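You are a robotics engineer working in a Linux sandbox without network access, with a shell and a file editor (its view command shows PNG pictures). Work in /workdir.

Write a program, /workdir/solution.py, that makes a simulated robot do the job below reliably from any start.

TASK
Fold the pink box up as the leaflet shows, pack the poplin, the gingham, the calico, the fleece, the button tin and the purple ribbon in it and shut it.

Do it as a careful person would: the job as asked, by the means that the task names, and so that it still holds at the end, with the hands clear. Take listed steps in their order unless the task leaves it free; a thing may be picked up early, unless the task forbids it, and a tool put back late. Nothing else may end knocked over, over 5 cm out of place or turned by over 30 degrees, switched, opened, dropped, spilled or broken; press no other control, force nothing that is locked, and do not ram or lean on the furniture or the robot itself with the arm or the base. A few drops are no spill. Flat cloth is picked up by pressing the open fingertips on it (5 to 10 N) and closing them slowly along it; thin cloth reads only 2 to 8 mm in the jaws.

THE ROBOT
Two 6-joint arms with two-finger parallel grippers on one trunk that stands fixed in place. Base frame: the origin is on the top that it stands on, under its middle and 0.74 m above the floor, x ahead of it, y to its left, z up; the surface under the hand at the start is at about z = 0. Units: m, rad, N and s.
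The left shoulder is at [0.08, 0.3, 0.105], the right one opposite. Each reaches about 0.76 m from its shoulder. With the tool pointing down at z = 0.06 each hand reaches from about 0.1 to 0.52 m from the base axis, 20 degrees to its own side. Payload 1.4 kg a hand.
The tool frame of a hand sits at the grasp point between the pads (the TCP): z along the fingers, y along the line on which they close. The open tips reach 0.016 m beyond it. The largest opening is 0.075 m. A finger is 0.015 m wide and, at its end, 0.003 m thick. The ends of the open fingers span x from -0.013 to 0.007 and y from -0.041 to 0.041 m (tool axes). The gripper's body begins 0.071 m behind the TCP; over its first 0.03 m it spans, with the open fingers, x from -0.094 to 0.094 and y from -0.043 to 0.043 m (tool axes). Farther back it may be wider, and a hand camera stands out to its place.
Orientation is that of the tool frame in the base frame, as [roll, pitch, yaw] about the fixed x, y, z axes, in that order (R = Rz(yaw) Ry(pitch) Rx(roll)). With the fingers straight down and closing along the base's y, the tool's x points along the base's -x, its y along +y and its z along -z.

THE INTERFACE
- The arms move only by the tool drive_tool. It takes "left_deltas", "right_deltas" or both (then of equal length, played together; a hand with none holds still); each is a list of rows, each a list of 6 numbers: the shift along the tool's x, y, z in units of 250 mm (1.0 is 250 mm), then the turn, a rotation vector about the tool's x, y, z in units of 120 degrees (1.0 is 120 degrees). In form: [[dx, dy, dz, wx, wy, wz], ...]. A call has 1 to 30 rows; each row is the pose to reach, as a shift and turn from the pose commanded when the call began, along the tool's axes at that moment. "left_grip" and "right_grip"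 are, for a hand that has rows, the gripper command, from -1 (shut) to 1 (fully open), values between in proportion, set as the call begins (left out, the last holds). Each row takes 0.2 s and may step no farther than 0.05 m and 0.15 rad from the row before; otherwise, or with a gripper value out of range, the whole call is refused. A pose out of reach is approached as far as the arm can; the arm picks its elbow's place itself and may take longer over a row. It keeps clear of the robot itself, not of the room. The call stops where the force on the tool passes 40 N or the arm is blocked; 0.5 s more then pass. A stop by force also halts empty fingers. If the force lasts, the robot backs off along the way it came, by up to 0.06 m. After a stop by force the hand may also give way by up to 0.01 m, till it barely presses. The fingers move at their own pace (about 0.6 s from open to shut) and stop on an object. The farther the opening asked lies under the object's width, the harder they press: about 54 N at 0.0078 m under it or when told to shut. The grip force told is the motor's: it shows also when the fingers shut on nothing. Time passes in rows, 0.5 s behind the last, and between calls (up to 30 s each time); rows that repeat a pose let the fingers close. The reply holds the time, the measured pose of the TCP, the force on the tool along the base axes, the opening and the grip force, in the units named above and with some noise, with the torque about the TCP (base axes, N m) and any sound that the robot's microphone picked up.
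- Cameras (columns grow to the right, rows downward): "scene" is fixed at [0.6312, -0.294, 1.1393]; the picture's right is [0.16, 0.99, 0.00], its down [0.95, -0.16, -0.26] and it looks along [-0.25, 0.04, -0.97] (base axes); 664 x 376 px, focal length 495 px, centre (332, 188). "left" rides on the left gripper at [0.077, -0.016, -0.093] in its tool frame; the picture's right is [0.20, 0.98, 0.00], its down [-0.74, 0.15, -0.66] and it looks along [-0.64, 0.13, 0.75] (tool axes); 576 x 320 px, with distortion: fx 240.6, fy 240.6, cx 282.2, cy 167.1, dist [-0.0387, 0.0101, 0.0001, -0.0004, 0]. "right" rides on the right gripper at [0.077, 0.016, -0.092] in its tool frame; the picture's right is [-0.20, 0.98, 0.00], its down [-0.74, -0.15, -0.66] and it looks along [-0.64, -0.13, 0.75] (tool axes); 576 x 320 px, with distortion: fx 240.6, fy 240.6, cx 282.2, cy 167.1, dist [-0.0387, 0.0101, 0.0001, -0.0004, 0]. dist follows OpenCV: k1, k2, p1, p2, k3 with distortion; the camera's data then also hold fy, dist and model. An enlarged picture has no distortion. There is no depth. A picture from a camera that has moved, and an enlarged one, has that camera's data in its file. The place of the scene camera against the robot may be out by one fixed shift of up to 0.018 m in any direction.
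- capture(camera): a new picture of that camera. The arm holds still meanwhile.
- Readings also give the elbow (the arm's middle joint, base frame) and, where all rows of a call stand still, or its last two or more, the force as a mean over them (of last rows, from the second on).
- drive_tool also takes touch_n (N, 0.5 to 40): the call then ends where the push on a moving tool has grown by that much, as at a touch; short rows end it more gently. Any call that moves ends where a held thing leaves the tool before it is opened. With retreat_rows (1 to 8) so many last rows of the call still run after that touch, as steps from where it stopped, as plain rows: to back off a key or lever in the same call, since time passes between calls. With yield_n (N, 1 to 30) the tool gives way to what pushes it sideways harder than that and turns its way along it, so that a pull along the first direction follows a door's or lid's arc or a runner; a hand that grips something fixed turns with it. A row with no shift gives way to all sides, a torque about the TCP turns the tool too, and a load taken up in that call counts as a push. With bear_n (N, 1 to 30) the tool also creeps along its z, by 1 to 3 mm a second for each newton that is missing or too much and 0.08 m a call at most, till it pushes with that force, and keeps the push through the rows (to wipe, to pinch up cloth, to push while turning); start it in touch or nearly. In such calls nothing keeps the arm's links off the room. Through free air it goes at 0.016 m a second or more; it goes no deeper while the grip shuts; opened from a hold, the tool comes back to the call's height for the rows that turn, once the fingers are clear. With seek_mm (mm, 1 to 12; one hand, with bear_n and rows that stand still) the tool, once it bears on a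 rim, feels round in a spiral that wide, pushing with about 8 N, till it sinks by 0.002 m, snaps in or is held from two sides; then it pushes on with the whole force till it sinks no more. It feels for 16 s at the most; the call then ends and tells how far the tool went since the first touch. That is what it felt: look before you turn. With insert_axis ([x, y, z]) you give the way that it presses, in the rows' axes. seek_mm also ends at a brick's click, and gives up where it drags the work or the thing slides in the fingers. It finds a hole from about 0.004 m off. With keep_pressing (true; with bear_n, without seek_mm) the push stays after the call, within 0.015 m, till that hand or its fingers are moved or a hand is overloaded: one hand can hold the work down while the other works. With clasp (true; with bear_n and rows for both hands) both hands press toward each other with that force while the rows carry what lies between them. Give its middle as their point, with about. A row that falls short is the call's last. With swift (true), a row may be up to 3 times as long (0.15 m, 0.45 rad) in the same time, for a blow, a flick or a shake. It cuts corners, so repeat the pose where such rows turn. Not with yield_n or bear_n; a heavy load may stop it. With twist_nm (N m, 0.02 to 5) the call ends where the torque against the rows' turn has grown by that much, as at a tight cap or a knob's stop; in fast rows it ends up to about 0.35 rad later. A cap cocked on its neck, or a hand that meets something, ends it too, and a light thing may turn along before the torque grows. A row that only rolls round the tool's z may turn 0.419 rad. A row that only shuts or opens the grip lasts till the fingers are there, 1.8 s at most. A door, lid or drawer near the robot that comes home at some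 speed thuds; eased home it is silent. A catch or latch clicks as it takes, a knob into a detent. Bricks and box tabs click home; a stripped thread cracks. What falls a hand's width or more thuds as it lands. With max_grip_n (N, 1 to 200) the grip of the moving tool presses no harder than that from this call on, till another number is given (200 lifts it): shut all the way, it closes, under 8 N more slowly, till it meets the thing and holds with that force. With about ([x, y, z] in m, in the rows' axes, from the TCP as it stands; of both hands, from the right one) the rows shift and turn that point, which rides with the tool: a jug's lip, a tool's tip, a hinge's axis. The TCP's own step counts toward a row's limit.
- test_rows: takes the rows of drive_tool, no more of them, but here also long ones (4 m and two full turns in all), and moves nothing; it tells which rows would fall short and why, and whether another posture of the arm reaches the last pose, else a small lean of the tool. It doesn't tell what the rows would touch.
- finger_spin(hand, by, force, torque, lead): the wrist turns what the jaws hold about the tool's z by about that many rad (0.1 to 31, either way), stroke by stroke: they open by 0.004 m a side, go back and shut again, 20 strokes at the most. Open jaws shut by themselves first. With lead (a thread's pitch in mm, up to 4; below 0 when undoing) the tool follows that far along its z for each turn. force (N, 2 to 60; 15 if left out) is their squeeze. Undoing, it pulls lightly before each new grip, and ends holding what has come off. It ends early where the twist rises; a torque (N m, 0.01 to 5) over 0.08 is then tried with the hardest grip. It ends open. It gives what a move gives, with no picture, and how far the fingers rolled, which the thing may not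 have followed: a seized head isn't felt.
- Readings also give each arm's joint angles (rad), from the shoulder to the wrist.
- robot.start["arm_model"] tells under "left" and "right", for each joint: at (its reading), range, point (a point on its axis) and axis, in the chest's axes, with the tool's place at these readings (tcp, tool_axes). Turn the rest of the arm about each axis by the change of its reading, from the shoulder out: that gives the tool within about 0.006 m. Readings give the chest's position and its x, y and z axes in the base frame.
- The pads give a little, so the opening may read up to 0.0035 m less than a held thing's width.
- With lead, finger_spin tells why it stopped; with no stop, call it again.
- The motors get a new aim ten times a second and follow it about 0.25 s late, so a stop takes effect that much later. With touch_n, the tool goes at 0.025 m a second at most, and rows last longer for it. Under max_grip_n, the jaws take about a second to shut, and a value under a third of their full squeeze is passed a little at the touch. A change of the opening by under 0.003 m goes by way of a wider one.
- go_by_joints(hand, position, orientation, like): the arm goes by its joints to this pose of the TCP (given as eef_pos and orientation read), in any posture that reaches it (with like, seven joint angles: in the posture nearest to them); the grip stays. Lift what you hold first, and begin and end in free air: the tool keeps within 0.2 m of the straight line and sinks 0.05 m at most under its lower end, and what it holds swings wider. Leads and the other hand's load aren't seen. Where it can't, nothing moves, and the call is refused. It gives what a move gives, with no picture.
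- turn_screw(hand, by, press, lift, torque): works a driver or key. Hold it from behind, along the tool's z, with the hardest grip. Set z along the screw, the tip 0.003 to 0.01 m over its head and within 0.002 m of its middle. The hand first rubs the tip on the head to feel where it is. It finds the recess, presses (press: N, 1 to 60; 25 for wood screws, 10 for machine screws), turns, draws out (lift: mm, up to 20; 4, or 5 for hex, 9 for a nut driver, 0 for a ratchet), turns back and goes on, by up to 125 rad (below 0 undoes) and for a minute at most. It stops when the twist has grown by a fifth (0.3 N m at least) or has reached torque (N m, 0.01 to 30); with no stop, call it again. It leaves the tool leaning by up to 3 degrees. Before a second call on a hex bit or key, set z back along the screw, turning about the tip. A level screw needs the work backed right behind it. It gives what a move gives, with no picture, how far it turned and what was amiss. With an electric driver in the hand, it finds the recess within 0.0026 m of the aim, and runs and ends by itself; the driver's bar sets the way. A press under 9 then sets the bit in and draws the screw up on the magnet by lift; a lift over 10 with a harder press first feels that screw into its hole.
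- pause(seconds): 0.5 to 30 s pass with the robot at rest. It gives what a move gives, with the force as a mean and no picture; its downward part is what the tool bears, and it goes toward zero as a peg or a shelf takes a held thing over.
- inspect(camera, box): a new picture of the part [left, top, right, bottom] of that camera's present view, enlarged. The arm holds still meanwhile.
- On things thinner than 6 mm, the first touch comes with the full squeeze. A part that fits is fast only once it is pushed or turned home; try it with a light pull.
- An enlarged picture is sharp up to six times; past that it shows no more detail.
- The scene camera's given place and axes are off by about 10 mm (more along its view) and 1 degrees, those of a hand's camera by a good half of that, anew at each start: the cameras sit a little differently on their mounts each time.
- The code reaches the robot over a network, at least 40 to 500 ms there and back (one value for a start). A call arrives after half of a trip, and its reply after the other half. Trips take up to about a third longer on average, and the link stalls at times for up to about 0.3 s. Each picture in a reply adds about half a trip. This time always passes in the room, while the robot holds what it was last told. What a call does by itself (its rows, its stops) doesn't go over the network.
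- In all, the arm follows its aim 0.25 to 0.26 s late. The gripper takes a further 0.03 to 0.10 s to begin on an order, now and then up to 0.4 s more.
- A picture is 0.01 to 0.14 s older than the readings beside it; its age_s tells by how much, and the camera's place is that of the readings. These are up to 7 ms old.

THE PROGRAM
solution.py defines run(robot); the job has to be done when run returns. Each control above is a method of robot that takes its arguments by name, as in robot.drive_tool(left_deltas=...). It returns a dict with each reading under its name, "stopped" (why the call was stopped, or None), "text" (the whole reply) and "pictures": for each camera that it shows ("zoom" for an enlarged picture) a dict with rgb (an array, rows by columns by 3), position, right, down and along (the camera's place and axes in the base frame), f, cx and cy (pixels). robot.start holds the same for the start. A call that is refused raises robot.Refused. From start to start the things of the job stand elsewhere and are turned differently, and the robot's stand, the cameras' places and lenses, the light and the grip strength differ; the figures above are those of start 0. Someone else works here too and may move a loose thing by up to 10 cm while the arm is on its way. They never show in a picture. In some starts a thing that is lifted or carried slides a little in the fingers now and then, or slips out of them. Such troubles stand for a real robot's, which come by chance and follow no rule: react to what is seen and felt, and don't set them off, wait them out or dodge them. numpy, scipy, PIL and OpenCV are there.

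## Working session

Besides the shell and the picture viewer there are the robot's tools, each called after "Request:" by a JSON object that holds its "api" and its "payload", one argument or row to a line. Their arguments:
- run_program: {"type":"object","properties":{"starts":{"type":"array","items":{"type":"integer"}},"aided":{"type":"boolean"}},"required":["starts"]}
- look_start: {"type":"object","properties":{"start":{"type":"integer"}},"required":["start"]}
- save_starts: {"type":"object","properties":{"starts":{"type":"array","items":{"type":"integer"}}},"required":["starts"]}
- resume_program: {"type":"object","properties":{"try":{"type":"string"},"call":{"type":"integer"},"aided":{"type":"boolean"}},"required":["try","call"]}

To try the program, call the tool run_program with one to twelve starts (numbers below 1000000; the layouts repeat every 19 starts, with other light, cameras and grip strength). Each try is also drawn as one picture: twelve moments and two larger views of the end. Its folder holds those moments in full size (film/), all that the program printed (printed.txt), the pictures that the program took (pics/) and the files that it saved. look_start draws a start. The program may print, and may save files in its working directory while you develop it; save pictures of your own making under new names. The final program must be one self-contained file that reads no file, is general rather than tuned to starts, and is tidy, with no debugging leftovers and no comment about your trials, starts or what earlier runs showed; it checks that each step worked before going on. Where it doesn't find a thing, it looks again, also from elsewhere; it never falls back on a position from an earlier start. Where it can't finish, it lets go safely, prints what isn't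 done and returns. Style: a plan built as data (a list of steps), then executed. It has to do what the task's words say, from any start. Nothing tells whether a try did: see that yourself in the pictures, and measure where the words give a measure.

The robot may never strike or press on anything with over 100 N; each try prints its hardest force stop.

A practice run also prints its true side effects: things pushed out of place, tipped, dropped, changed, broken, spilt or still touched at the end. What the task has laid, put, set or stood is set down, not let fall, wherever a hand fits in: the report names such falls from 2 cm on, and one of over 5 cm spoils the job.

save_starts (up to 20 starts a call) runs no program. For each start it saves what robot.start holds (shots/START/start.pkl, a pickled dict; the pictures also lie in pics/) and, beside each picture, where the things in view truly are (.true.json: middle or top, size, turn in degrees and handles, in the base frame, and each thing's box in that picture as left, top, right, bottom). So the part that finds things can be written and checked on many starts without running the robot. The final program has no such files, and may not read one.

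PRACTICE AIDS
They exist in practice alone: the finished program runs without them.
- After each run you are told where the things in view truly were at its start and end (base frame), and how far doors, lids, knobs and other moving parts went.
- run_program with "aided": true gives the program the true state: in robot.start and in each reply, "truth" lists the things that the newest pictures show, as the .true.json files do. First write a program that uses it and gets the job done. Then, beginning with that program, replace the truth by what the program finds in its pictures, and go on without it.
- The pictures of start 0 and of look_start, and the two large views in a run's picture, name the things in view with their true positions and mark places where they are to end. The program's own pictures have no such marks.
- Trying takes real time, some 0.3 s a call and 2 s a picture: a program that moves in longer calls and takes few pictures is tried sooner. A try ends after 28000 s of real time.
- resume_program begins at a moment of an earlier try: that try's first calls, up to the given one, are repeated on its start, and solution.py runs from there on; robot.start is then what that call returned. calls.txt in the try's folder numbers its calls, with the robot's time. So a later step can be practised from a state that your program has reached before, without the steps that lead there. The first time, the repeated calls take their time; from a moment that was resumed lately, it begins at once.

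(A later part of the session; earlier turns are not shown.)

```bash
cd /workdir && cat src/c_picture.py src/d_box.py
```

```text
# ---------------------------------------------------------------- pictures

MAP_CORNER, MAP_CELL = vec(-0.25, -0.95), 4 * MM
MAP = np.stack(np.meshgrid(np.arange(300), np.arange(400), 0), -1)[:, :, 0] * MAP_CELL + (*MAP_CORNER, 0)


def sample(image, pixels):
    return map_coordinates(image, [pixels[..., 1], pixels[..., 0]], order=1, mode="nearest")


def blur(image, sigma):
    return cv2.GaussianBlur(image, (0, 0), sigma)


def grow(mask, size):
    return cv2.dilate(mask.astype(np.uint8), np.ones((size, size), np.uint8)) > 0


class Picture:
    """A picture freed of distortion, its camera's pose, and what its colours tell."""

    def __init__(self, data):
        self.f, self.centre = data["f"], vec(data["cx"], data["cy"]) - 0.5
        left, _, right = np.linalg.svd(np.c_[data["right"], data["down"], data["along"]])
        self.camera = pose(data["position"], left @ right)
        self.joints = None
        rgb = np.asarray(data["rgb"], np.float32)
        if data.get("dist") is not None:
            lens = lambda fy: vec((self.f, 0, self.centre[0]), (0, fy, self.centre[1]), (0, 0, 1))
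            rgb = cv2.undistort(rgb, lens(data["fy"]), vec(*data["dist"]), None, lens(self.f))
        self.rgb = rgb
        r, g, b = cv2.split(blur(rgb, 0.8))
        total = r + g + b + 30
        self.light = np.log(total)
        self.rosy = r + b - 2 * g
        self.pink = (self.rosy > np.interp(r, (215, 245), (0.05, 0.022)) * total) & (r > b)
        self.green = (g - r > 0.035 * total) & (g >= b)
        smooth = cv2.blur(rgb, (5, 5))
        top, colour = smooth.max(2), np.ptp(smooth, axis=2)
        distant = norm(self.camera[:3, 3]) > 0.95
        robot = ((top < 125) & (colour < 14)) | (distant & (colour < 0.13 * top) & ~self.pink)
        self.hidden = np.float32(grow(~grow(~robot, 5), 11 if distant else 15))
        self.evidence = (np.float32(self.pink) - self.green) * (1 - self.hidden)

    @property
    def mat(self):
        return self.green & (self.light < np.median(self.light[self.green]) + 0.25) if self.green.any() else self.green

    @property
    def balanced(self):
        """The picture with its colour cast and brightness evened out by those of the mat."""
        return self.rgb / np.median(self.rgb[self.green], 0) * (120, 150, 133) if self.green.any() else self.rgb

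    def project(self, points):
        """The pixels of the points, and their depths."""
        local = apply(inv(self.camera), points)
        depth = np.maximum(local[..., 2], 1e-3)
        return self.centre + self.f * local[..., :2] / depth[..., None], depth

    def shows(self, pixels):
        inside = ((pixels > 4) & (pixels < vec(*self.light.shape[::-1]) - 5)).all(-1)
        return inside & (sample(self.hidden, pixels) < 0.5)

    def mapped(self, image):
        """The image laid on the map of the table, each cell weighted by how steeply the camera looks at it."""
        pixels, depth = self.project(MAP)
        steep = self.camera[2, 3] / norm(MAP - self.camera[:3, 3])
        return sample(np.float32(image), pixels) * steep * ((depth > 0.05) & self.shows(pixels))

    def from_above(self, image, corner, size, cell, height):
        """The image laid on a level plane: columns along x and rows along y, from that corner."""
        corners = vec((0, 0), (1, 0), (1, 1), (0, 1)) * size
        pixels = self.project(np.c_[corner + corners * cell, [height] * 4])[0]
        warp = cv2.getPerspectiveTransform(np.float32(pixels), np.float32(corners))
        return cv2.warpPerspective(np.float32(image), warp, tuple(size))


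# ---------------------------------------------------------------- the box
# The box's frame: the origin under the middle of its floor, x to its right, y toward the lid, z up.

CARD = 3 * MM
BALANCE = mm(0, 50, 0)


def mirrored(half):
    return half + [(-x, y) for x, y in half[::-1]]


def panel_table():
    """name: (parent, a point of the crease, the way the panel runs from it, outline), flat and in mm."""
    table = {
        "floor": (None, (0, 0), (0, 1), mirrored([(101.5, -71.6), (101.5, 71.6)])),
        "front wall": ("floor", (0, -71.6), (0, -1), mirrored([(103, -110.6), (103, -71.6)])),
        "wall top": ("front wall", (0, -110.6), (0, -1), mirrored([(99, -117.2), (99, -110.6)])),
        "inner wall": ("wall top", (0, -117.2), (0, -1), mirrored(
            [(38.8, -154), (38.8, -156.8), (73.5, -156.8), (73.5, -154), (95.8, -154), (98.8, -117.2)])),
        "back wall": ("floor", (0, 71.6), (0, 1), mirrored([(102, 71.6), (102, 110.3)])),
        "lid": ("back wall", (0, 110.3), (0, 1), mirrored([(97.4, 110.3), (97.4, 243.4)])),
        "flap": ("lid", (0, 243.4), (0, 1), mirrored([(92.6, 243.4), (80.2, 275.4)])),
    }
    for side, s in (("left", -1), ("right", 1)):
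        for name, parent, point, way, outline in (
                ("side", "floor", (101.5, 0), (1, 0), [(101.5, -68.2), (140.7, -68.2), (140.7, 68.2), (101.5, 68.2)]),
                ("front ear", f"{side} side", (122, -68.2), (0, -1),
                 [(105.2, -68.2), (105.2, -117.6), (129, -117.6), (138.8, -98.4), (138.8, -68.2)]),
                ("back ear", f"{side} side", (122, 68.2), (0, 1),
                 [(138.8, 68.2), (138.8, 95.4), (128.6, 115.4), (105.2, 115.4), (105.2, 68.2)]),
                ("wing", "lid", (96.8, 180), (1, 0), [(96.8, 119), (109.4, 124), (116.4, 131), (122.3, 140.2),
                                                      (128.1, 152), (128.1, 225.6), (96.8, 238.7)])):
            table[f"{side} {name}"] = (parent, (s * point[0], point[1]), (s * way[0], way[1]),
                                       [(s * x, y) for x, y in outline[::s]])
    return table


class Panel:
    def __init__(self, name, parent, point, way, outline):
        self.name, self.parent = name, parent
        self.crease = mm(*point, 1.5)
        self.way = vec(*way, 0)
        self.axis = np.cross(self.way, Z)
        self.outline = mm(*[(x, y, 1.5) for x, y in outline])
        rim, along = [], []
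        for a, b in zip(self.outline, np.roll(self.outline, -1, 0)):
            length = norm(b - a)
            for d in np.linspace(3 * MM, length - 3 * MM, int(length / (5 * MM))) if length > 9 * MM else []:
                rim.append(a + d * unit(b - a))
                along.append(unit(b - a))
        self.rim, self.along = np.array(rim), np.array(along)


PANELS = {name: Panel(name, *entry) for name, entry in panel_table().items()}


def lineage(name):
    return [] if name is None else [name] + lineage(PANELS[name].parent)


def in_front(camera, corners):
    """The part of a polygon that lies in front of a camera."""
    depth = apply(inv(camera), corners)[:, 2] - 0.02
    if depth.min() > 0:
        return corners
    kept = []
    for a, b, da, db in zip(corners, np.roll(corners, -1, 0), depth, np.roll(depth, -1)):
        kept += [a] * int(da > 0) + ([a + (b - a) * da / (da - db)] if da * db < 0 else [])
    return np.array(kept)


@dataclass
class Matches:
    """Points of the box's outline, each with the plane through the camera of the edge seen near it."""
    panels: np.ndarray
    points: np.ndarray
    planes: np.ndarray
    due: int


class Box:
    """Where the box is believed to lie, and how far each crease is folded."""

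    def __init__(self, T, angles=None):
        self.T = T
        self.angles = dict(angles or dict.fromkeys(PANELS, 0.0))

    def changed(self, angles):
        return Box(self.T, {**self.angles, **angles})

    def at(self, T):
        return Box(T, self.angles)

    def tipped(self, crease, angle):
        """The whole box turned about the line of a crease, so that the floor rises from it."""
        return self.at(self.T @ turned(PANELS[crease].crease, -PANELS[crease].axis * angle))

    @property
    def lid_angle(self):
        return self.angles["back wall"] + self.angles["lid"]

    def rim(self):
        frames = self.frames()
        return np.vstack([apply(frames[name], panel.rim) for name, panel in PANELS.items()])

    def frames(self):
        """For each panel, the motion from its place in the flat blank to where it is."""
        frames = {None: self.T}
        for name, panel in PANELS.items():
            frames[name] = frames[panel.parent] @ turned(panel.crease, panel.axis * self.angles[name])
        return frames

    def cover(self, picture, frames=None):
        """The part of a picture that the box should cover."""
        frames = frames or self.frames()
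        mask = np.zeros(picture.light.shape, np.float32)
        for name, panel in PANELS.items():
            for face in (-CARD / 2, CARD / 2):
                corners = in_front(picture.camera, apply(frames[name], panel.outline + face * Z))
                if len(corners) > 2:
                    cv2.fillPoly(mask, [np.int32(16 * picture.project(corners)[0])], 1, shift=4)
        return mask

    def agreement(self, pictures):
        """How many pixels the box would cover that are pink, less those that are not."""
        frames = self.frames()
        return sum(float(np.vdot(picture.evidence, self.cover(picture, frames))) for picture in pictures)

    def outline_matches(self, picture, reach):
        """Look for the box's outline within so many pixels of where it should be."""
        frames = self.frames()
        names = np.concatenate([[name] * len(panel.rim) for name, panel in PANELS.items()])
        middle = self.rim()
        along = np.vstack([panel.along @ frames[name][:3, :3].T for name, panel in PANELS.items()])
        face = np.vstack([np.tile(frames[name][:3, 2], (len(panel.rim), 1)) for name, panel in PANELS.items()])
        eye = picture.camera[:3, 3]
        out = unit(np.cross(along, middle - eye))
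        out *= np.sign((out * np.cross(along, face)).sum(1))[:, None]
        points = middle + face * np.sign((out * face).sum(1))[:, None] * CARD / 2
        pixels, depth = picture.project(points)
        across = unit((out @ picture.camera[:3, :3])[:, :2])
        beside = lambda offsets: pixels[:, None] + offsets[None, :, None] * across[:, None]
        free = sample(self.cover(picture, frames), beside(vec(2, 3.5, 5))).max(1) < 0.5
        offsets = np.arange(-reach - 1, reach + 1.1, 0.5)
        profile = sample(picture.rosy, beside(offsets))
        drop, offsets = profile[:, :-4] - profile[:, 4:], offsets[2:-2]
        best = drop.max(1)
        weight = np.maximum(drop - 0.4 * best[:, None], 0) * (abs(offsets - offsets[drop.argmax(1)][:, None]) < 2.6)
        shift = (weight * offsets).sum(1) / (weight.sum(1) + 1e-9)
        seen = pixels + across * shift[:, None]
        due = free & picture.shows(pixels) & (depth > 0.03)
        good = due & picture.shows(seen) & (best > 15) & (abs(shift) < reach - 1)
        planes = np.c_[across, -(across * (seen - picture.centre)).sum(1) / picture.f] * (picture.f / depth)[:, None]
        return Matches(names[good], points[good], planes[good], int(due.sum()))

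    def stepped(self, x, creases):
        """The box shifted (mm) and turned along its own axes, and with the creases folded further."""
        return Box(self.T @ flat(x[0] * MM, x[1] * MM, x[2]),
                   {**self.angles, **{name: self.angles[name] + d for name, d in zip(creases, x[3:])}})

    def fitted(self, pictures, doubt, moved):
        """The box as the pictures show it, and the share of its outline that they confirm.

        doubt tells by how many degrees each crease may be off, moved by how many mm the whole box.
        """
        creases = list(doubt)
        spread = np.r_[moved, moved, moved / 3, list(doubt.values())]
        x = np.zeros(len(spread))
        for size in (1, 1, 0.5, 0.25, 0.12):
            for i in np.flatnonzero(spread * size > 1):
                trials = [x + np.eye(len(x))[i] * spread[i] * size * k for k in (0, -0.5, 0.5, -1, 1)]
                x = max(trials, key=lambda t: self.stepped(t, creases).agreement(pictures) - 10 * norm(t / spread) ** 2)
        for reach in (12, 8, 6, 4, 4):
            box = self.stepped(x, creases)
            matches = [box.outline_matches(picture, reach) for picture in pictures]
            rows, errors = map(np.concatenate, zip(*[box.equations(*pair, creases) for pair in zip(pictures, matches)]))
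            change = np.zeros(len(x))
            for _ in range(6):
                weights = 0.2 / (1 + ((errors + rows @ change) * 4 / reach) ** 2)
                normal = rows.T @ (weights[:, None] * rows) + np.diag(spread ** -2.0)
                change = -np.linalg.solve(normal, rows.T @ (weights * errors) + x / spread ** 2)
            x = x + change
        share = (abs(errors + rows @ change) < 2).sum() / (20 + sum(found.due for found in matches))
        return self.stepped(x, creases), share

    def searched(self, pictures):
        """The box at the place within 0.14 m at which it covers the pink in the pictures best."""
        box = self
        for shift, turn, count in ((28, 15, 5), (10, 5, 2)):
            steps = range(-count, count + 1)
            box = max((box.at(box.T @ flat(a * shift * MM, b * shift * MM, c * turn))
                       for a in steps for b in steps for c in steps[1:-1]), key=lambda b: b.agreement(pictures))
        return box

    def equations(self, picture, found, creases):
        """The misfit of each matched point in pixels, and how it changes with each number of stepped()."""
        points, normals = found.points, found.planes @ picture.camera[:3, :3].T
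        frames = self.frames()
        columns = [normals @ self.T[:3, :2] * MM, np.cross(points - self.T[:3, 3], normals)[:, 2:] * DEG]
        for name in creases:
            moves = np.isin(found.panels, [other for other in PANELS if name in lineage(other)])
            lever = points - apply(frames[name], PANELS[name].crease)
            columns.append((moves * (np.cross(lever, normals) @ frames[name][:3, :3] @ PANELS[name].axis) * DEG)[:, None])
        return np.hstack(columns), (normals * (points - picture.camera[:3, 3])).sum(1)
```

```bash
cd /workdir && cat src/e_calibrate.py src/f_table.py src/g_folding.py
```

```text
# ---------------------------------------------------------------- finding the blank, calibrating the arms

BLANK_MIDDLE = mm(0, 60, 0)
FINGER_APEX = mm((6.4, 39.3, 15.5), (6.4, -39.3, 15.5))


def find_blank(pictures):
    """Roughly where the pictures show the flat blank."""
    evidence = np.float32(sum(picture.mapped(1.0 * picture.pink - 2.0 * picture.green) for picture in pictures))
    half = 62
    best = (-np.inf, None)
    for yaw in range(0, 360, 2):
        shape = np.zeros((2 * half + 1,) * 2, np.float32)
        for panel in PANELS.values():
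            corners = ((panel.outline - BLANK_MIDDLE) @ rot(Z * yaw).T)[:, :2] / MAP_CELL + half
            cv2.fillPoly(shape, [np.int32(16 * corners)], 1, shift=4)
        _, score, _, cell = cv2.minMaxLoc(cv2.matchTemplate(evidence, shape / shape.sum(), cv2.TM_CCORR))
        if score > best[0]:
            best = (score, flat(*(MAP_CORNER + (vec(*cell) + half) * MAP_CELL), yaw) @ pose(-BLANK_MIDDLE))
    return best[1]


def calibration_poses(arm, T, count):
    """Safe and very different postures from which the hand's camera sees most of the flat blank."""
    rim = apply(T, np.vstack([panel.outline for panel in PANELS.values()]))
    postures = []
    for x, y, z, yaw, roll, lean in itertools.product(
            (0.27, 0.35, 0.43), rim[:, 1].mean() + vec(-0.16, -0.08, 0, 0.08, 0.16, 0.24), (0.09, 0.14),
            range(-175, 126, 25), (-40, -20, 0, 20, 40), (-40, -20, 0, 25)):
        P = pose((x, y, z), rot(Z * yaw) @ rot(-Y * lean) @ rot(X * roll) @ DOWN)
        local = apply(inv(P @ arm.mount), rim)
        u, v = (local[:, :2] / np.maximum(local[:, 2:], 1e-3)).T
        hull = apply(P, HAND_HULL)
        shown = np.mean((abs(u) < 1.1) & (v > -0.65) & (v < 0.3))
        if shown > 0.35 and (hull.min(0) > (0.19, -0.65, 0.055)).all() and arm.slack(P) > 0.08:
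            postures.append((-shown, *arm.joints(P)))
    if len(postures) < count:
        raise Failed("the blank cannot be looked at from enough sides")
    postures = np.array(sorted(postures))[:8 * count, 1:]
    chosen = [postures[norm(postures - postures.mean(0)).argmax()]]
    while len(chosen) < count:
        chosen.append(postures[norm(postures[:, None] - chosen).min(1).argmax()])
    tour = [arm.joints(arm.goal)]
    while chosen:
        tour.append(chosen.pop(norm(chosen - tour[-1]).argmin()))
    return [arm.true_pose(q) for q in tour[1:]]


def overlap(picture, T):
    return np.vdot((picture.pink - 0.5) * (1 - picture.hidden), Box(T).cover(picture))


def roughly_placed(pictures, T):
    """The blank's pose, shifted to where one hand's pictures agree with it best."""
    for size in (45, 18, 7):
        T = max((pose(size * mm(a, b, 0)) @ T for a in range(-2, 3) for b in range(-2, 3)),
                key=lambda P: sum(overlap(picture, P) for picture in pictures))
    return T


def place_camera(picture, T, steps, reaches, spread):
    """Move a picture's camera to where it sees the flat blank at T as the picture shows it.

    It is first panned and tilted in steps of so many degrees, then fitted to the edges within so many pixels.
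    The spread tells how far off (mm, degrees) it may have been.
    """
    blank, given = Box(T), picture.camera

    def aimed(camera):
        picture.camera = camera
        return overlap(picture, T)

    def misfit(x):
        camera = picture.camera @ pose(x[:3] * MM, rot(x[3:]))
        return np.r_[(apply(inv(camera), found.points) * found.planes).sum(1), numbers(inv(given) @ camera) / np.repeat(spread, 3)]

    for step in steps:
        picture.camera = max([picture.camera @ pose(R=rot(step * vec(a, b, 0)))
                              for a in range(-3, 4) for b in range(-3, 4)], key=aimed)
    for reach in reaches:
        found = blank.outline_matches(picture, reach)
        fit = least_squares(misfit, np.zeros(6), loss="cauchy", f_scale=reach / 5)
        picture.camera = picture.camera @ pose(fit.x[:3] * MM, rot(fit.x[3:]))
    return fit


def sights_of_blank(pictures, T):
    """For each picture that shows it well: the camera's pose in the blank's frame, and weights for errors of that pose."""
    T = roughly_placed(pictures, T)
    for picture in pictures:
        fit = place_camera(picture, T, (2.5, 0.8), (20, 14, 10, 6, 4, 4), (60, 15))
        if len(fit.fun) > 75 and np.mean(abs(fit.fun) < 0.7) > 0.8:
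            spread = 0.25 * np.linalg.inv(fit.jac.T @ fit.jac) + np.diag([0.4 ** 2] * 3 + [0.12 ** 2] * 3)
            yield picture, inv(T) @ picture.camera, np.linalg.cholesky(np.linalg.inv(spread)).T


def finger_apexes(pictures, mount):
    """The pixels of the two open fingertips, which stand still in all pictures of a hand's camera."""
    light = np.exp(np.percentile([picture.light for picture in pictures], 70, axis=0))
    local = apply(inv(mount), FINGER_APEX)
    apexes = []
    for u, v in np.int32(pictures[0].centre + pictures[0].f * local[:, :2] / local[:, 2:]):
        patch = cv2.resize(light[v - 40:v + 50, u - 45:u + 45], None, fx=4, fy=4, interpolation=cv2.INTER_CUBIC)
        labels = cv2.connectedComponents(np.uint8(patch < (np.percentile(patch, 3) + np.median(patch)) / 2))[1]
        rows, columns = np.nonzero(labels == np.bincount(labels[labels > 0]).argmax())
        apexes.append(vec(u - 45, v - 40) + vec(columns[rows < rows.min() + 12].mean(), rows.min()) / 4 - 0.375)
    return np.array(apexes)


def fit_arm(arm, pictures, T):
    """Fit the arm's base, joint offsets and camera mount to its pictures of the flat blank, lying at T."""
    apexes = finger_apexes(pictures, arm.mount)
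    sights = [(picture.joints + arm.sag(picture.joints), inv(T @ camera), weight)
              for picture, camera, weight in sights_of_blank(pictures, T)]
    if len(sights) < 0.6 * len(pictures):
        raise Failed(f"the {arm.side} camera does not find the blank")
    spread = vec(30, 30, 8, 0.5, 1.5, 3, 0.01, 0.7, 0.7, 3, 3, 3, 8, 8, 8, 0.5, 0.5, 0.5)

    def unpack(x):
        return (pose(x[:3] * MM) @ turned(T[:3, 3], x[3:6]), x[6:12] * DEG,
                pose(x[12:15] * MM) @ arm.mount @ pose(R=rot(x[15:])))

    def misfit(x):
        base, offset, mount = unpack(x)
        local = apply(inv(mount), FINGER_APEX)
        tips = pictures[0].centre + pictures[0].f * local[:, :2] / local[:, 2:] - apexes
        return np.concatenate([weight @ numbers(seen @ base @ arm.chain(q + offset)[2] @ mount) for q, seen, weight in sights]
                              + [tips.ravel() / 0.6, x / spread])

    fit = least_squares(misfit, np.zeros(18), x_scale=spread)
    fit = least_squares(misfit, fit.x, x_scale=spread, loss="cauchy", f_scale=2.5)
    if np.mean(abs(fit.fun) < 3) < 0.85:
        raise Failed(f"the {arm.side} camera's pictures of the blank disagree")
    arm.adopt(*unpack(fit.x))
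    return fit


def fit_arm_and_blank(arm, pictures, hint):
    """Fit the first arm, and tell where the blank lies: about where it was hinted, or else where this hand sees it."""
    seen = find_blank(pictures)
    for guess in (hint, seen, seen @ turned(BLANK_MIDDLE, Z * 180)):
        with contextlib.suppress(Failed):
            T = roughly_placed(pictures, guess)
            fit_arm(arm, pictures, T)
            straight = turned(T[:3, 3], -Z * yaw_of(arm.base))
            arm.adopt(straight @ arm.base, arm.offset, arm.mount)
            return straight @ T
    raise Failed("the blank is not to be seen")


# ---------------------------------------------------------------- the table

def smoothed(mask, gaps, specks):
    """A mask without gaps and without specks narrower than so many cells."""
    return grow(~grow(~grow(mask, gaps), gaps + specks - 1), specks)


class Table:
    """Where the green mat has been seen bare, and where the table ends ahead of the robot."""

    def __init__(self, foot):
        self.foot = foot
        self.bare = norm((MAP - foot) * LEVEL) < 0.11
        self.edge = self.clearance = None

    def update(self, pictures, box):
        under_box = np.zeros(self.bare.shape, np.uint8)
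        for name, frame in box.frames().items():
            if name and frame[2, 2] > 0.99:
                corners = (apply(frame, PANELS[name].outline)[:, :2] - MAP_CORNER) / MAP_CELL
                cv2.fillPoly(under_box, [np.int32(16 * corners)], 1, shift=4)
        for picture in pictures:
            self.bare |= smoothed((picture.mapped(picture.mat) > 0.4) | grow(under_box, 3), 3, 13)
        bare = smoothed(self.bare, 7, 1)
        ahead = abs(MAP[:, 0, 1] - self.foot[1]) < 0.25
        self.edge = self.edge or np.median((MAP[..., 0] * bare)[ahead].max(1))
        free = bare | (MAP[..., 0] > self.edge - 0.03)
        inside, outside = (cv2.distanceTransform(np.uint8(mask), cv2.DIST_L2, 5) for mask in (free, ~free))
        self.clearance = (inside - outside) * MAP_CELL

    def room_at(self, points):
        return sample(self.clearance, (points[..., :2] - MAP_CORNER) / MAP_CELL)

    def clearing(self, boxes, touches=()):
        """The least shift, and its cost, that keeps the boxes on the table and clear of things, and the touches in reach."""
        shifts = mm(*itertools.product(range(-120, 121, 5), range(-200, 151, 5), [0]))
        crowding, trouble = np.zeros((2, len(shifts)))
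        for box in boxes:
            rim = box.rim()
            crowding = np.maximum(crowding, 0.018 - self.room_at(rim[rim[:, 2] < 0.025][::2] + shifts[:, None]).min(1))
            trouble = np.maximum(trouble, (apply(box.T, BALANCE) + shifts)[:, 0] - (self.edge - 0.045))
        for point in touches:
            ahead, from_foot = (point + shifts)[:, 0], norm((point + shifts - self.foot) * LEVEL)
            trouble = np.max([trouble, 0.23 - from_foot, 0.19 - ahead, ahead - (self.edge - 0.05)], 0)
        cost = norm(shifts * (3, 1, 0)) + 10 * crowding + 30 * trouble
        return pose(shifts[cost.argmin()]), cost.min()

    def clear_place(self, box):
        return self.clearing([box])[0] @ box.T

    def way(self, box, goal, share=1):
        """Clear poses that lead the box to a goal, or that share of the way toward it."""
        return [box.T] + [self.clear_place(box.at(between(box.T, goal, t))) for t in np.linspace(0, share, 7)[1:]]


# ---------------------------------------------------------------- ways to move and fold the box
# Each planner yields the ways in which a hand could do a thing, the most wanted first.

MIDDLE_SPOTS, ANY_SPIN = mm((0, 50, 3), (0, -10, 3), (-50, 20, 3)), range(-90, 270, 45)
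CORNER_SPOTS, LENGTHWISE = mm((-112, 184, 3), (112, 184, 3), (-118, -55, 3), (118, -55, 3)), (0, 180)
ROLLED = {"front wall": 90, "wall top": 85, "inner wall": 95}
UNROLLED = {"front wall": 52, "wall top": 56, "inner wall": 61}     # how the wall springs back if it does not lock
LEANS = (0, 5, -5, 10, -10, 15, -15, 20, -20, 25, -25, 30, -30, 35, -35, 40, -40)


@dataclass
class Pinch:
    """Come with open jaws, shut them at work[0], do the work, dwell, come back, let go and leave."""
    approach: list
    work: list
    back: list
    retreat: list
    result: Box
    gap: float = 24
    dwell: float = 0

    def __iter__(self):
        return iter(self.approach + self.work + self.back)


@dataclass
class Strokes:
    """Poses that a hand takes one by one, each with an opening of the jaws."""
    steps: list

    def __iter__(self):
        return (T for T, _ in self.steps)


def ease(arm, way):
    return min(arm.slack(T) for T in way)


def easiest(arm, ways, enough=0.08):
    """The first way that the arm follows with ease, or else the one that suits it best."""
    best, most = None, 0.01
    for way in ways:
        slack = ease(arm, way)
        if slack > enough:
            return way
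        if slack > most:
            best, most = way, slack
    if best is None:
        raise Failed(f"the work is out of the {arm.side} arm's reach")
    return best


def set_by(angle):
    """Where a crease comes to rest after it has been bent to an angle."""
    return 0.7 * (angle - 24)


def moved_along(box, T, *shift):
    return pose(box.T[:3, :3] @ mm(*shift)) @ T


def on_panel(box, name, along, depth, lean, flip):
    """The hand with a panel between its pads, the tips depth mm from the crease and along mm along it."""
    panel = PANELS[name]
    R = axes_along(-panel.way, flip * panel.axis) @ rot(-Y * lean)
    return box.frames()[name] @ tip_at(panel.crease + (along * panel.axis + depth * panel.way) * MM, R)


def on_ear(box, name, height, lean, flip):
    """The hand from above with an upright ear between its pads, the tips height mm over the floor."""
    ear = PANELS[name]
    side = PANELS[ear.parent]
    R = axes_along(-side.way - ear.way * np.tan(lean * DEG), -flip * ear.way)
    return box.frames()[name] @ tip_at(vec(side.crease[0], *ear.crease[1:]) + (side.way * height + ear.way * 37) * MM, R)


def swivel(box, spot, angle):
    """The flat blank's way as a spot of it is dragged round: friction makes it turn about a point beyond its middle."""
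    lever = (spot - BALANCE) * LEVEL
    pivot = BALANCE - lever * (0.125 / norm(lever)) ** 2
    return [box.T @ turned(pivot, Z * a) for a in np.linspace(0, angle, 6)]


def slides(arm, way, spots, spins, force=8):
    """Press the open fingertips on a spot of the flat blank, and lead it along a way."""
    for spot, spin, lean in itertools.product(spots, spins, (0, 8)):
        poses = [T @ tip_at(spot, rot(Z * spin) @ DOWN @ rot(-Y * lean)) for T in way]
        poses = [between(poses[0], T, 1.2) for T in poses]      # the card trails behind the fingertips
        pulls = [0.45 * unit(B[:3, 3] - A[:3, 3]) for A, B in zip(poses, poses[1:])]
        yield ([raised(poses[0], 40), poses[0], arm.pressing(poses[0], -Z * force)]
               + [arm.pressing(T, (pull - Z) * force) for T, pull in zip(poses, pulls[:1] + pulls)]
               + [poses[-1], raised(poses[-1], 40)])


def side_lifts(arm, box, name, top=118):
    """Fork a flat side where it hangs over the table's edge, and bend it up."""
    s = PANELS[name].axis[1]
    for lean in range(10, 50, 2):
        def at(angle, depth, lift=1):
            return raised(on_panel(box.changed({name: angle}), name, -40 * s, depth, lean, s), lift)

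        yield Pinch([at(40, 28, 30), at(40, 28, 0), at(40, 3, 0)], [at(a, 15) for a in np.linspace(40, top, 9)],
                    [at(a, 15) for a in np.linspace(top, 70, 5)], [at(70, 55)],
                    box.changed({name: set_by(top)}), gap=OPEN, dwell=3)


def carries(arm, box, way):
    """Take the box by a side wall, and lead it along a way just above the table."""
    for lean, name, flip in itertools.product(LEANS, ("left side", "right side"), (1, -1)):
        held = box.changed({name: min(box.angles[name], 86)})

        def at(T, depth=16):
            return on_panel(held.at(T), name, 0, depth, lean, flip)

        yield Pinch([at(way[0], 60), at(way[0])], [at(way[0])] + [raised(at(T), 5) for T in way],
                    [at(way[-1])], [at(way[-1], 60)], box.at(way[-1]), gap=30)


def side_folds(arm, box, name, top=152):
    """Fold a raised side far over, so that it springs back upright, with its ears a little splayed."""
    start = box.angles[name]
    result = box.changed({name: 88, **{ear: -16 for ear, panel in PANELS.items() if panel.parent == name}})
    for lean in LEANS:
        def at(angle, depth=19):
            return on_panel(box.changed({name: angle}), name, 0, depth, lean, PANELS[name].axis[1])

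        yield Pinch([at(start, 55), at(start)], [arm.pressing(at(a), -Z) for a in np.linspace(start, top, 10)],
                    [at(a) for a in np.linspace(top, 92, 6)], [at(92, 55)], result, gap=30, dwell=15)


def ear_folds(arm, box, name, top=150):
    """Turn an ear far in, with its end of the box lifted off the wall that lies under it."""
    start, side = box.angles[name], PANELS[name].parent
    for lean, flip in ((0, 1), (15, -1), (10, -1), (0, -1), (10, 1), (-10, 1)):
        def at(angle, height=15):
            return on_ear(box.changed({name: angle, side: 87}), name, height, lean, flip)

        lift = box.tipped(name, -3).T @ inv(box.T)
        yield Pinch([at(start, 55), at(start)], [at(start)] + [lift @ at(a) for a in np.linspace(start, top, 13)],
                    [at(a) for a in np.linspace(top, 93, 7)[1:]], [at(93, 55)], box.changed({name: 89}), dwell=10)


def front_wall_bends(arm, box, top=62):
    """Tip the box over its flat front wall, which then stands off the table."""
    def at(angle, height=12):
        held = box.changed({"left front ear": 90, "left side": 88}).tipped("front wall", angle)
        return on_ear(held, "left front ear", height, 10, -1)

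    yield Pinch([at(0, 55), at(0)], [arm.pressing(at(a), -Z * min(3, a / 8)) for a in (0, 5, 25, 45, top)],
                [at(a) for a in (40, 25, 10, 0)], [at(0, 55)], box.changed({"front wall": set_by(top)}), dwell=12)


def front_wall_folds(arm, box, top=91):
    start = box.angles["front wall"]

    def at(angle, depth=27):
        return on_panel(box.changed({"front wall": angle}), "front wall", 0, depth, 10, -1)

    steep = at(max(start + 2, 29))[:3, :3]
    approach = [tip_at(apply(at(*place), TIP), steep) for place in ((start, 105), (start, 50), (start + 2, 27))]
    yield Pinch(approach, approach[-1:] + [arm.pressing(at(a), -Z * 1.5) for a in np.linspace(max(start, 40), top, 5)],
                [at(a) for a in (80, 65, 52)], [at(52, 105)], box.changed({"front wall": set_by(top)}), dwell=20)


def wall_top_folds(arm, box, top=84):
    wall, start = box.angles["front wall"], box.angles["wall top"]

    def at(wall, angle, depth=2):
        return on_panel(box.changed({"front wall": wall, "wall top": angle}), "wall top", 0, depth, 10, -1)

    work = [arm.pressing(at(62, a), -Z * 3) for a in np.linspace(start, top, 4)[1:]]
    yield Pinch([at(wall, start, 60), at(wall, start)], [at(wall, start)] + work, [at(wall, top / 2)],
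                [at(wall, top / 2, 60)], box.changed({"wall top": set_by(top)}), dwell=1)


def rolls(arm, box):
    """With the jaws astride the front wall, one finger pushes its end down into the tray and draws it near."""
    def hand(angle):
        return on_panel(box.changed({"front wall": angle}), "front wall", 0, 0, 5, -1)[:3, :3]

    def push(wall, top, inner, slant, force, place, finger):
        frame = box.changed({"front wall": wall, "wall top": top, "inner wall": inner}).frames()["inner wall"]
        return arm.pressing(tip_at(apply(frame, place), hand(slant), finger), -Z * force, finger), 50

    def draw(y, z, gap, force):
        return arm.pressing(tip_at(apply(box.T, mm(0, y, z)), hand(90), mm(0, -gap / 2, 16)), -Z * force), gap

    wall, top, inner = (box.angles[name] for name in ROLLED)
    end, face = mm(0, -154, 0), mm(0, -144, 0)
    back, heel, tip = mm(0, -31, 6), mm(0, -28, 16), mm(0, -25, 16)
    over = [push(*row) for row in (
        (wall, top, 0, 130, 2, end, back), (wall - 2, 56, 3, 130, 3.5, end, back), (58, 68, 5, 130, 4.5, end, back),
        (78, 66, 5, 130, 4.5, end, back), (92, 66, 5, 120, 4.5, face, heel), (92, 76, 8, 110, 5, face, heel),
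        (90, 90, 10, 95, 6, face, tip), (90, 90, 25, 90, 7, face, tip))]
    near = [draw(*row) for row in ((-40, 20, 38, 7), (-44, 17, 31, 7), (-50, 13, 23, 7), (-50, 9, 23, 10), (-50, 10, 23, 0))]
    yield Strokes([(raised(over[0][0], 22), 50)] + over + near)


def presses(arm, point, force, jaws):
    """Come from above, and push down on a point with the fingertips, the jaws' line along a direction."""
    for lean, flip in itertools.product(LEANS, (1, -1)):
        T = tip_at(point, axes_along(-Z, flip * np.cross(jaws, Z)) @ rot(Y * lean), mm(-3, 0, 16))
        yield [raised(T, 30), arm.pressing(T, -Z * 2), arm.pressing(T, -Z * force), T, raised(T, 30)]


def back_wall_bends(arm, box, top=78):
    """Tip the tray over the flat back wall, which then stands off the table with the lid."""
    for flip in (-1, 1):
        def at(angle, depth=15):
            return on_panel(box.changed({"right side": 86}).tipped("back wall", angle), "right side", -20, depth, 15 * flip, flip)

        yield Pinch([at(0, 55), at(0)], [arm.pressing(at(a), -Z * min(2, a / 10)) for a in np.linspace(0, top, 14)],
                    [at(a) for a in np.linspace(top, 0, 14)], [at(0, 55)],
                    box.changed({"back wall": set_by(top)}), gap=30, dwell=10)


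def lid_edge_folds(arm, box, name, top, dwell):
    """Fold the flap, with the lid laid on the table for it, or a wing, where it is."""
    start, end = box.angles[name], set_by(top) + 2
    hand, lowered = (start, box.lid_angle) if name == "flap" else (max(start, 33), 0)
    for lean, flip in itertools.product(LEANS, (1, -1)):
        def at(angle, t=0, depth=19):
            return on_panel(box.changed({name: angle}).tipped("back wall", lowered * min(t, 1)), name, 0, depth, lean, flip)

        grasp = at(hand, 0, 19 - 31.5 * (1 - np.cos((hand - start) * DEG)))
        yield Pinch([at(hand, 0, 55), grasp], [grasp] + [at(hand + (top - hand) * t, 1.3 * t) for t in np.linspace(0, 1, 10)],
                    [at(top + (end - top) * min(1, 1.3 * t), 1 - t) for t in np.linspace(0, 1, 6)], [at(end, 0, 55)],
                    box.changed({name: set_by(top)}), gap=42, dwell=dwell)
```

```bash
cd /workdir && cat src/h_shutting.py src/i_items.py src/k_plan.py
```

```text
# ---------------------------------------------------------------- ways to shut the lid

# The lid's angle, how far from the lid's middle the inner fingertip stands on it (mm),
# the slant of the jaws' line against the lid, and the outer finger's push on the wing (N).
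ASTRIDE = (141, 54, 25)
SQUEEZE_ROWS = ((141, 54, 25, 0), (140, 46, 25, 0.8), (135, 43, 28, 1.3), (132, 37.6, 31, 1.8), (131, 31, 33, 2.2),
                (131, 25.5, 33, 2.5), (134, 25, 33, 2.5))
LOWERING_ROWS = ((141, 26, 33, 2.3), (150, 27, 33, 2), (158, 32, 33, 1.6))
# The lid's angle, the opening of the jaws (mm), the hand's lean, and its push down and to the front (N).
FLAP_ROWS = ((159, 56, 25, 2, 0), (160, 48, 25, 2, -0.3), (161, 41, 25, 2, -0.6), (163, 35, 25, 2, -0.6),
             (167, 35, 25, 2.2, -0.6), (171, 35, 25, 2.2, -0.3), (173, 40, 12, 2.2, 0), (176, 45, 0, 2.2, 0),
             (180, 45, -3, 2.5, 0))


@dataclass
class Cage:
    """How one hand comes astride a wing, presses it in, lowers the lid and leaves."""
    lean: float
    flip: int
    approach: list
    aims: list
    squeeze: list
    lowering: list
    retreat: list

    def __iter__(self):
        return iter(self.approach + self.squeeze + self.lowering)


def lid_frame(box, angle, wall):
    return box.changed({"back wall": wall, "lid": angle - wall}).frames()["lid"]


def astride(box, lid, s, slant, lean, flip):
    """The orientation of a hand astride a wing, and the corner of the inner fingertip that meets the lid."""
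    jaws = flip * lid[:3, :3] @ vec(-s * np.cos(slant * DEG), 0, -np.sin(slant * DEG))
    across = unit(np.cross(jaws, box.T[:3, :3] @ rot(X * lean) @ -Z))
    return np.c_[across, jaws, np.cross(across, jaws)], mm(7 if across @ lid[:3, 2] > 0 else -13, flip * OPEN / 2, 16)


def holds(arm, box):
    """Bear on the front wall from the front, clear of the lid's way."""
    for lean in (30, 35, 40, 45):
        T = box.T @ tip_at(mm(-62, -65, 42.5), rot(X * lean) @ axes_along(-Z, Y), mm(-13, 0, 9))
        yield [T @ pose(mm(0, 0, -40)), T, arm.pressing(T, -Z * 5)]


def cages(arm, box):
    s = -1 if arm.side == "left" else 1
    for lean, flip in itertools.product((0, 10, 20), (-1, 1)):
        def at(angle, x, slant):
            lid = lid_frame(box, angle, 88)
            return tip_at(apply(lid, mm(s * x, 212, 0)), *astride(box, lid, s, slant, lean, flip))

        def pushing(rows):
            return [arm.pressing(at(*row), box.T[:3, :3] @ vec(-s * push, -0.3, -0.3), mm(0, -flip * OPEN / 2, 8))
                    for *row, push in rows]

        approach = [moved_along(box, at(*ASTRIDE), s * out, 0, up) for out, up in ((18, 25), (18, 2), (0, 0))]
        retreat = [moved_along(box, at(157, 47, 28), s * out, 0, up) for out, up in ((0, 0), (5, 40), (100, 40))]
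        yield Cage(lean, flip, approach, [at(*row[:3]) for row in SQUEEZE_ROWS], pushing(SQUEEZE_ROWS),
                   pushing(LOWERING_ROWS), [arm.within_reach(T) for T in retreat])


def swings(arm, box, cage):
    """Hook the inner finger behind the lid's far edge, and draw the lid over till the hand stands astride it."""
    start = box.lid_angle

    def frame(angle):
        return lid_frame(box, angle, min(88, box.angles["back wall"] + 0.55 * (angle - start)))

    for first_lean in range(0, 50, 5):
        def at(angle):
            lid, lean = frame(angle), np.interp(angle, (110, 138), (first_lean, cage.lean))
            R, corner = astride(box, frame(138), 1, 28, lean, cage.flip)
            on_top = np.clip((angle - lean - 85) / 30, 0, 1)
            point = (1 - on_top) * (apply(lid, mm(68, 244, 0)) + R @ TIP) + on_top * apply(lid, mm(63.5, 212, 0))
            return arm.pressing(tip_at(point, R, corner), lid[:3, 2] * 0.7 * min(1, abs(angle - start) / 60))

        yield ([moved_along(box, at(start), 0, 20, up) for up in (55, 0)]
               + [at(angle) for angle in np.linspace(start, 135, 13)] + [arm.pressing(cage.approach[-1], -1.2 * (Z + box.T[:3, 1]))])


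def flap_tucks(arm, box):
    """One fingertip bears on the lid while the jaws shut, so that the other draws the flap in."""
    for tilt, spin in itertools.product((0, 5, -5, 10, -10), (0, 180)):
        def at(angle, gap, lean, force, pull=0):
            R = box.T[:3, :3] @ rot(X * lean) @ rot(Z * spin) @ DOWN @ rot(Y * tilt)
            rear = mm(0, np.sign(R[:, 1] @ box.T[:3, 1]) * gap / 2, 16)
            T = tip_at(apply(lid_frame(box, angle, 90), mm(0, 211, 0)), R, rear)
            return arm.pressing(T, -Z * force - box.T[:3, 1] * pull, rear), gap

        (first, wide), (last, narrow) = at(box.lid_angle, *FLAP_ROWS[0][1:3], 0), at(*FLAP_ROWS[-1][:3], 0)
        yield Strokes([(raised(first, 45), wide), (first, wide)] + [at(*row) for row in FLAP_ROWS]
                      + [at(*FLAP_ROWS[-1][:3], 7, 1.5), (last, narrow), (raised(last, 45), narrow)])


# ---------------------------------------------------------------- the things to pack

THING_HEIGHT, BOARD = 16.5 * MM, 8 * MM
VIEW_CELL, THING_SPAN = 1.5 * MM, 32     # the pictures are laid out in such cells, a thing's looks in so many each way


def ramp(value, none, full):
    return np.clip((value - none) / (full - none), 0, 1)


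def colour_maps(rgb):
    """How much each cell of a view from above looks like each colour. The mat's colour is (120, 150, 133)."""
    r, g, b = cv2.split(blur(rgb, 1))
    total = r + g + b + 30
    red, yellow = (r - g) / total, (g - b) / total
    sharp = rgb.sum(2) + 30
    return {
        "white": ramp(np.hypot(red - 0.012, yellow - 0.022), 0.055, 0.03) * ramp(total, 280, 380),
        "teal": ramp(red, -0.015, -0.04) * ramp(total / cv2.dilate(total, np.ones((35, 35))), 0.62, 0.74),
        "check": ramp(blur(red - 2 * yellow, 1.5), 0.02, 0.06),
        "beige": ramp(np.hypot(red - 0.042, 0.7 * (yellow - 0.074)), 0.03, 0.015),
        "yellow": ramp(yellow, 0.1, 0.15) * ramp(red, 0.11, 0.08),
        "tan": ramp(np.hypot(red - 0.075, yellow - 0.085), 0.04, 0.02),
        "red": ramp(red - yellow, 0.03, 0.09),
        "dark": ramp(total / blur(total, 5), 0.85, 0.6),
        "print": ramp(sharp / cv2.morphologyEx(sharp, cv2.MORPH_CLOSE, np.ones((5, 5))), 0.98, 0.9),
    }


def patch(x, y, length, width):
    return lambda u, v: (abs(u - x) < length / 2) & (abs(v - y) < width / 2)


def ring(inner, outer, y=0):
    return lambda u, v: (inner <= np.hypot(u, v - y)) & (np.hypot(u, v - y) < outer)


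def cloth_looks(colour):
    def border(u, v):
        return patch(0, 0, 88, 54)(u, v) & ~patch(0, 0, 78, 44)(u, v)

    return [(colour, patch(-25, 0, 26, 42), 1), (colour, patch(25, 0, 26, 42), 1), ("white", patch(0, 0, 16, 40), 1),
            (colour, border, -0.6)]


@dataclass(eq=False)
class Thing:
    """A thing to pack. Its looks list colours, the areas (mm) that have them, and below 0 those that don't."""
    name: str
    round: bool
    looks: list
    T: np.ndarray = None        # the middle of its underside, x along its length
    found: bool = False         # whether it has been seen there since it was last handled
    slot: tuple = None          # where in the box it has been put

    def rim(self):
        """Points round the edge of its top."""
        ways = np.array([rot(Z * angle)[:, 0] for angle in range(0, 360, 10)])
        lengths = 22 if self.round else 1 / (abs(ways) / (39, 22, 1)).max(1, keepdims=True)
        return apply(self.T, ways * lengths * MM + Z * THING_HEIGHT)

    def seen_in(self, picture, middle, reach):
        """Its likeliest pose within reach of a point on the surface that bears it, and how alike it looks there."""
        size = np.int32(2 * (np.broadcast_to(reach, 2) / VIEW_CELL + THING_SPAN))
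        corner = middle[:2] - size / 2 * VIEW_CELL
        rgb = picture.from_above(picture.balanced, corner, size, VIEW_CELL, middle[2] + THING_HEIGHT)
        hidden = smoothed((rgb.max(2) < 110) & (np.ptp(rgb, axis=2) < 16), 1, 11)
        colours = {name: np.float32(np.where(hidden, 0.25, image)) for name, image in colour_maps(rgb).items()}
        cells = np.stack(np.meshgrid(*[np.arange(-THING_SPAN, THING_SPAN + 1) * VIEW_CELL / MM] * 2), -1)
        found = []
        for yaw in np.arange(24) * (15 if self.round else 7.5):
            likeness = 1
            for colour, area, weight in self.looks:
                kernel = np.float32(area(*np.moveaxis(cells @ rot(Z * yaw)[:2, :2], -1, 0)))
                share = cv2.matchTemplate(colours[colour], kernel / kernel.sum(), cv2.TM_CCORR)
                likeness = likeness * ((weight < 0) + weight * share)
            _, best, _, cell = cv2.minMaxLoc(likeness)
            found.append((best, yaw, cell))
        best, yaw, cell = max(found)
        return pose((*(corner + (vec(*cell) + THING_SPAN) * VIEW_CELL), middle[2]), rot(Z * yaw)), best


def things_to_pack():
    return [Thing("poplin", False, cloth_looks("teal")), Thing("gingham", False, cloth_looks("check")),
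            Thing("calico", False, cloth_looks("beige")), Thing("fleece", False, cloth_looks("yellow")),
            Thing("button tin", True, [("red", ring(0, 6, 6), 1), ("white", ring(10, 15, 6), 1), ("print", patch(0, -7, 24, 4), 1),
                                      ("print", ring(16, 20), -1)]),
            Thing("purple ribbon", True, [("dark", ring(0, 4.5), 1), ("tan", ring(8, 21), 1), ("tan", ring(23, 28), -0.6)])]


def layouts(things):
    """The ways left to share out the box (mm): two stacks of cloth side by side, and the round things next to them."""
    for side, stacks, row in itertools.product((-58, 58), sorted(set(itertools.permutations((0, 0, 1, 1))))[::-1],
                                               ((-22, 34), (34, -22))):
        slots = [(-side * s, 5, 3 + 16 * stacks[:i].count(s)) for i, s in enumerate(stacks)] + [(side, y, 3) for y in row]
        if all(thing.slot in (None, slot) for thing, slot in zip(things, slots)):
            yield slots


@dataclass
class Transfer:
    lean: float
    gap: float
    grasp: np.ndarray
    carry: list
    place: np.ndarray

    def __iter__(self):
        return iter([self.grasp, self.place] + self.carry)


def transfers(arm, thing, goal, walls, others):
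    """Take a thing across its width, and carry it level to a goal, just over the walls and clear of the others."""
    spins = (0, 35, -35, 70, -70) if thing.round else (0, 180)
    for lean, gap, *turns in itertools.product((0, 10, -10, 20, -20, 30, -30, 40, -40), (62, 52), spins, spins):
        hold = tip_at(Z * (4 + 6 * abs(np.sin(lean * DEG))) * MM, rot(-Y * lean) @ DOWN)
        start, end = [pose(T[:3, 3], (arm.facing(T[:3, 3]) @ DOWN if thing.round else T[:3, :3]) @ rot(Z * turn))
                      for T, turn in zip((thing.T, goal), turns)]
        if ease(arm, [start @ hold, end @ hold]) > 0 and hand_clearance(start @ hold, np.r_[walls, others], gap) > 2 * MM:
            way = [between(start, end, t) for t in np.linspace(0, 1, 8)]
            carry = [raised(T, 51 - T[2, 3] / MM) @ hold for T in way]
            if min(hand_clearance(T, np.r_[walls, others], 52) for T in [end @ hold] + carry) > MM:
                yield Transfer(lean, gap, start @ hold, carry, end @ hold)


# ---------------------------------------------------------------- the plan

# Where the box has to lie for the arms to reach their work: x, y and its turn.
AT_EDGE = "half over the table's edge"
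FOR_SIDES = (0.41, -0.33, 90)
FOR_FRONT = (0.35, -0.39, 185)
FOR_BACK_EARS = (0.38, -0.33, 150)
FOR_BACK_WALL = (0.421, -0.308, 138)
BETWEEN_ARMS = (0.31, -0.17, 268)

# What is to be done, where the box lies for it, the step that does it, and that step's arguments.
PLAN = [
    ("find the blank", None, Job.calibrate),
    ("lift the left side", AT_EDGE, Job.fold, "left side", 45, side_lifts, "left side"),
    ("lift the right side", AT_EDGE, Job.fold, "right side", 45, side_lifts, "right side"),
    ("fold the left side up", FOR_SIDES, Job.fold, "left side", 80, side_folds, "left side"),
    ("fold the right side up", FOR_SIDES, Job.fold, "right side", 80, side_folds, "right side"),
    ("turn the right front ear in", FOR_FRONT, Job.fold, "right front ear", 75, ear_folds, "right front ear"),
    ("turn the left front ear in", FOR_FRONT, Job.fold, "left front ear", 75, ear_folds, "left front ear"),
    ("lift the front wall", FOR_FRONT, Job.fold, "front wall", 15, front_wall_bends),
    ("fold the front wall up", FOR_FRONT, Job.fold, "front wall", 38, front_wall_folds),
    ("bend the front wall over", FOR_FRONT, Job.fold, "wall top", 20, wall_top_folds),
    ("roll the front wall in", FOR_FRONT, Job.roll),
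    ("press the front wall home", FOR_FRONT, Job.seat_wall),
    ("turn the right back ear in", FOR_BACK_EARS, Job.fold, "right back ear", 75, ear_folds, "right back ear"),
    ("turn the left back ear in", FOR_BACK_EARS, Job.fold, "left back ear", 75, ear_folds, "left back ear"),
    ("raise the back wall", FOR_BACK_WALL, Job.fold, "back wall", 28, back_wall_bends),
    ("fold the flap", FOR_BACK_WALL, Job.fold, "flap", 78, lid_edge_folds, "flap", 150, 15),
    ("fold the right wing", BETWEEN_ARMS, Job.fold, "right wing", 38, lid_edge_folds, "right wing", 97, 1),
    ("fold the left wing", BETWEEN_ARMS, Job.fold, "left wing", 38, lid_edge_folds, "left wing", 97, 1),
    ("pack the poplin", BETWEEN_ARMS, Job.pack, "poplin"),
    ("pack the gingham", BETWEEN_ARMS, Job.pack, "gingham"),
    ("pack the calico", BETWEEN_ARMS, Job.pack, "calico"),
    ("pack the fleece", BETWEEN_ARMS, Job.pack, "fleece"),
    ("pack the button tin", BETWEEN_ARMS, Job.pack, "button tin"),
    ("pack the purple ribbon", BETWEEN_ARMS, Job.pack, "purple ribbon"),
    ("tuck the lid's wings in", BETWEEN_ARMS, Job.tuck_wings),
    ("shut the lid", None, Job.shut),
]
ATTEMPTS = 6


def carry_out(job, place, action, *arguments):
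    """Do one step of the plan; after a failure, let go, look at what there is now and try again."""
    for attempt in range(ATTEMPTS):
        try:
            if attempt:
                job.recover()
            if place is AT_EDGE:
                job.slide_to_edge()
            elif place:
                job.bring(place)
            return action(job, *arguments)
        except Failed:
            if attempt == ATTEMPTS - 1:
                raise


def run(robot):
    job = Job(robot)
    for number, (title, *step) in enumerate(PLAN):
        try:
            carry_out(job, *step)
        except Failed as failure:
            print(f"Could not {title}: {failure}.")
            print("Not done:", "; ".join(step[0] for step in PLAN[number:]))
            break
    else:
        print("The box is folded, packed and shut.")
    try:
        job.withdraw()
    except Failed as failure:
        print(f"The hands could not be parked: {failure}.")
```

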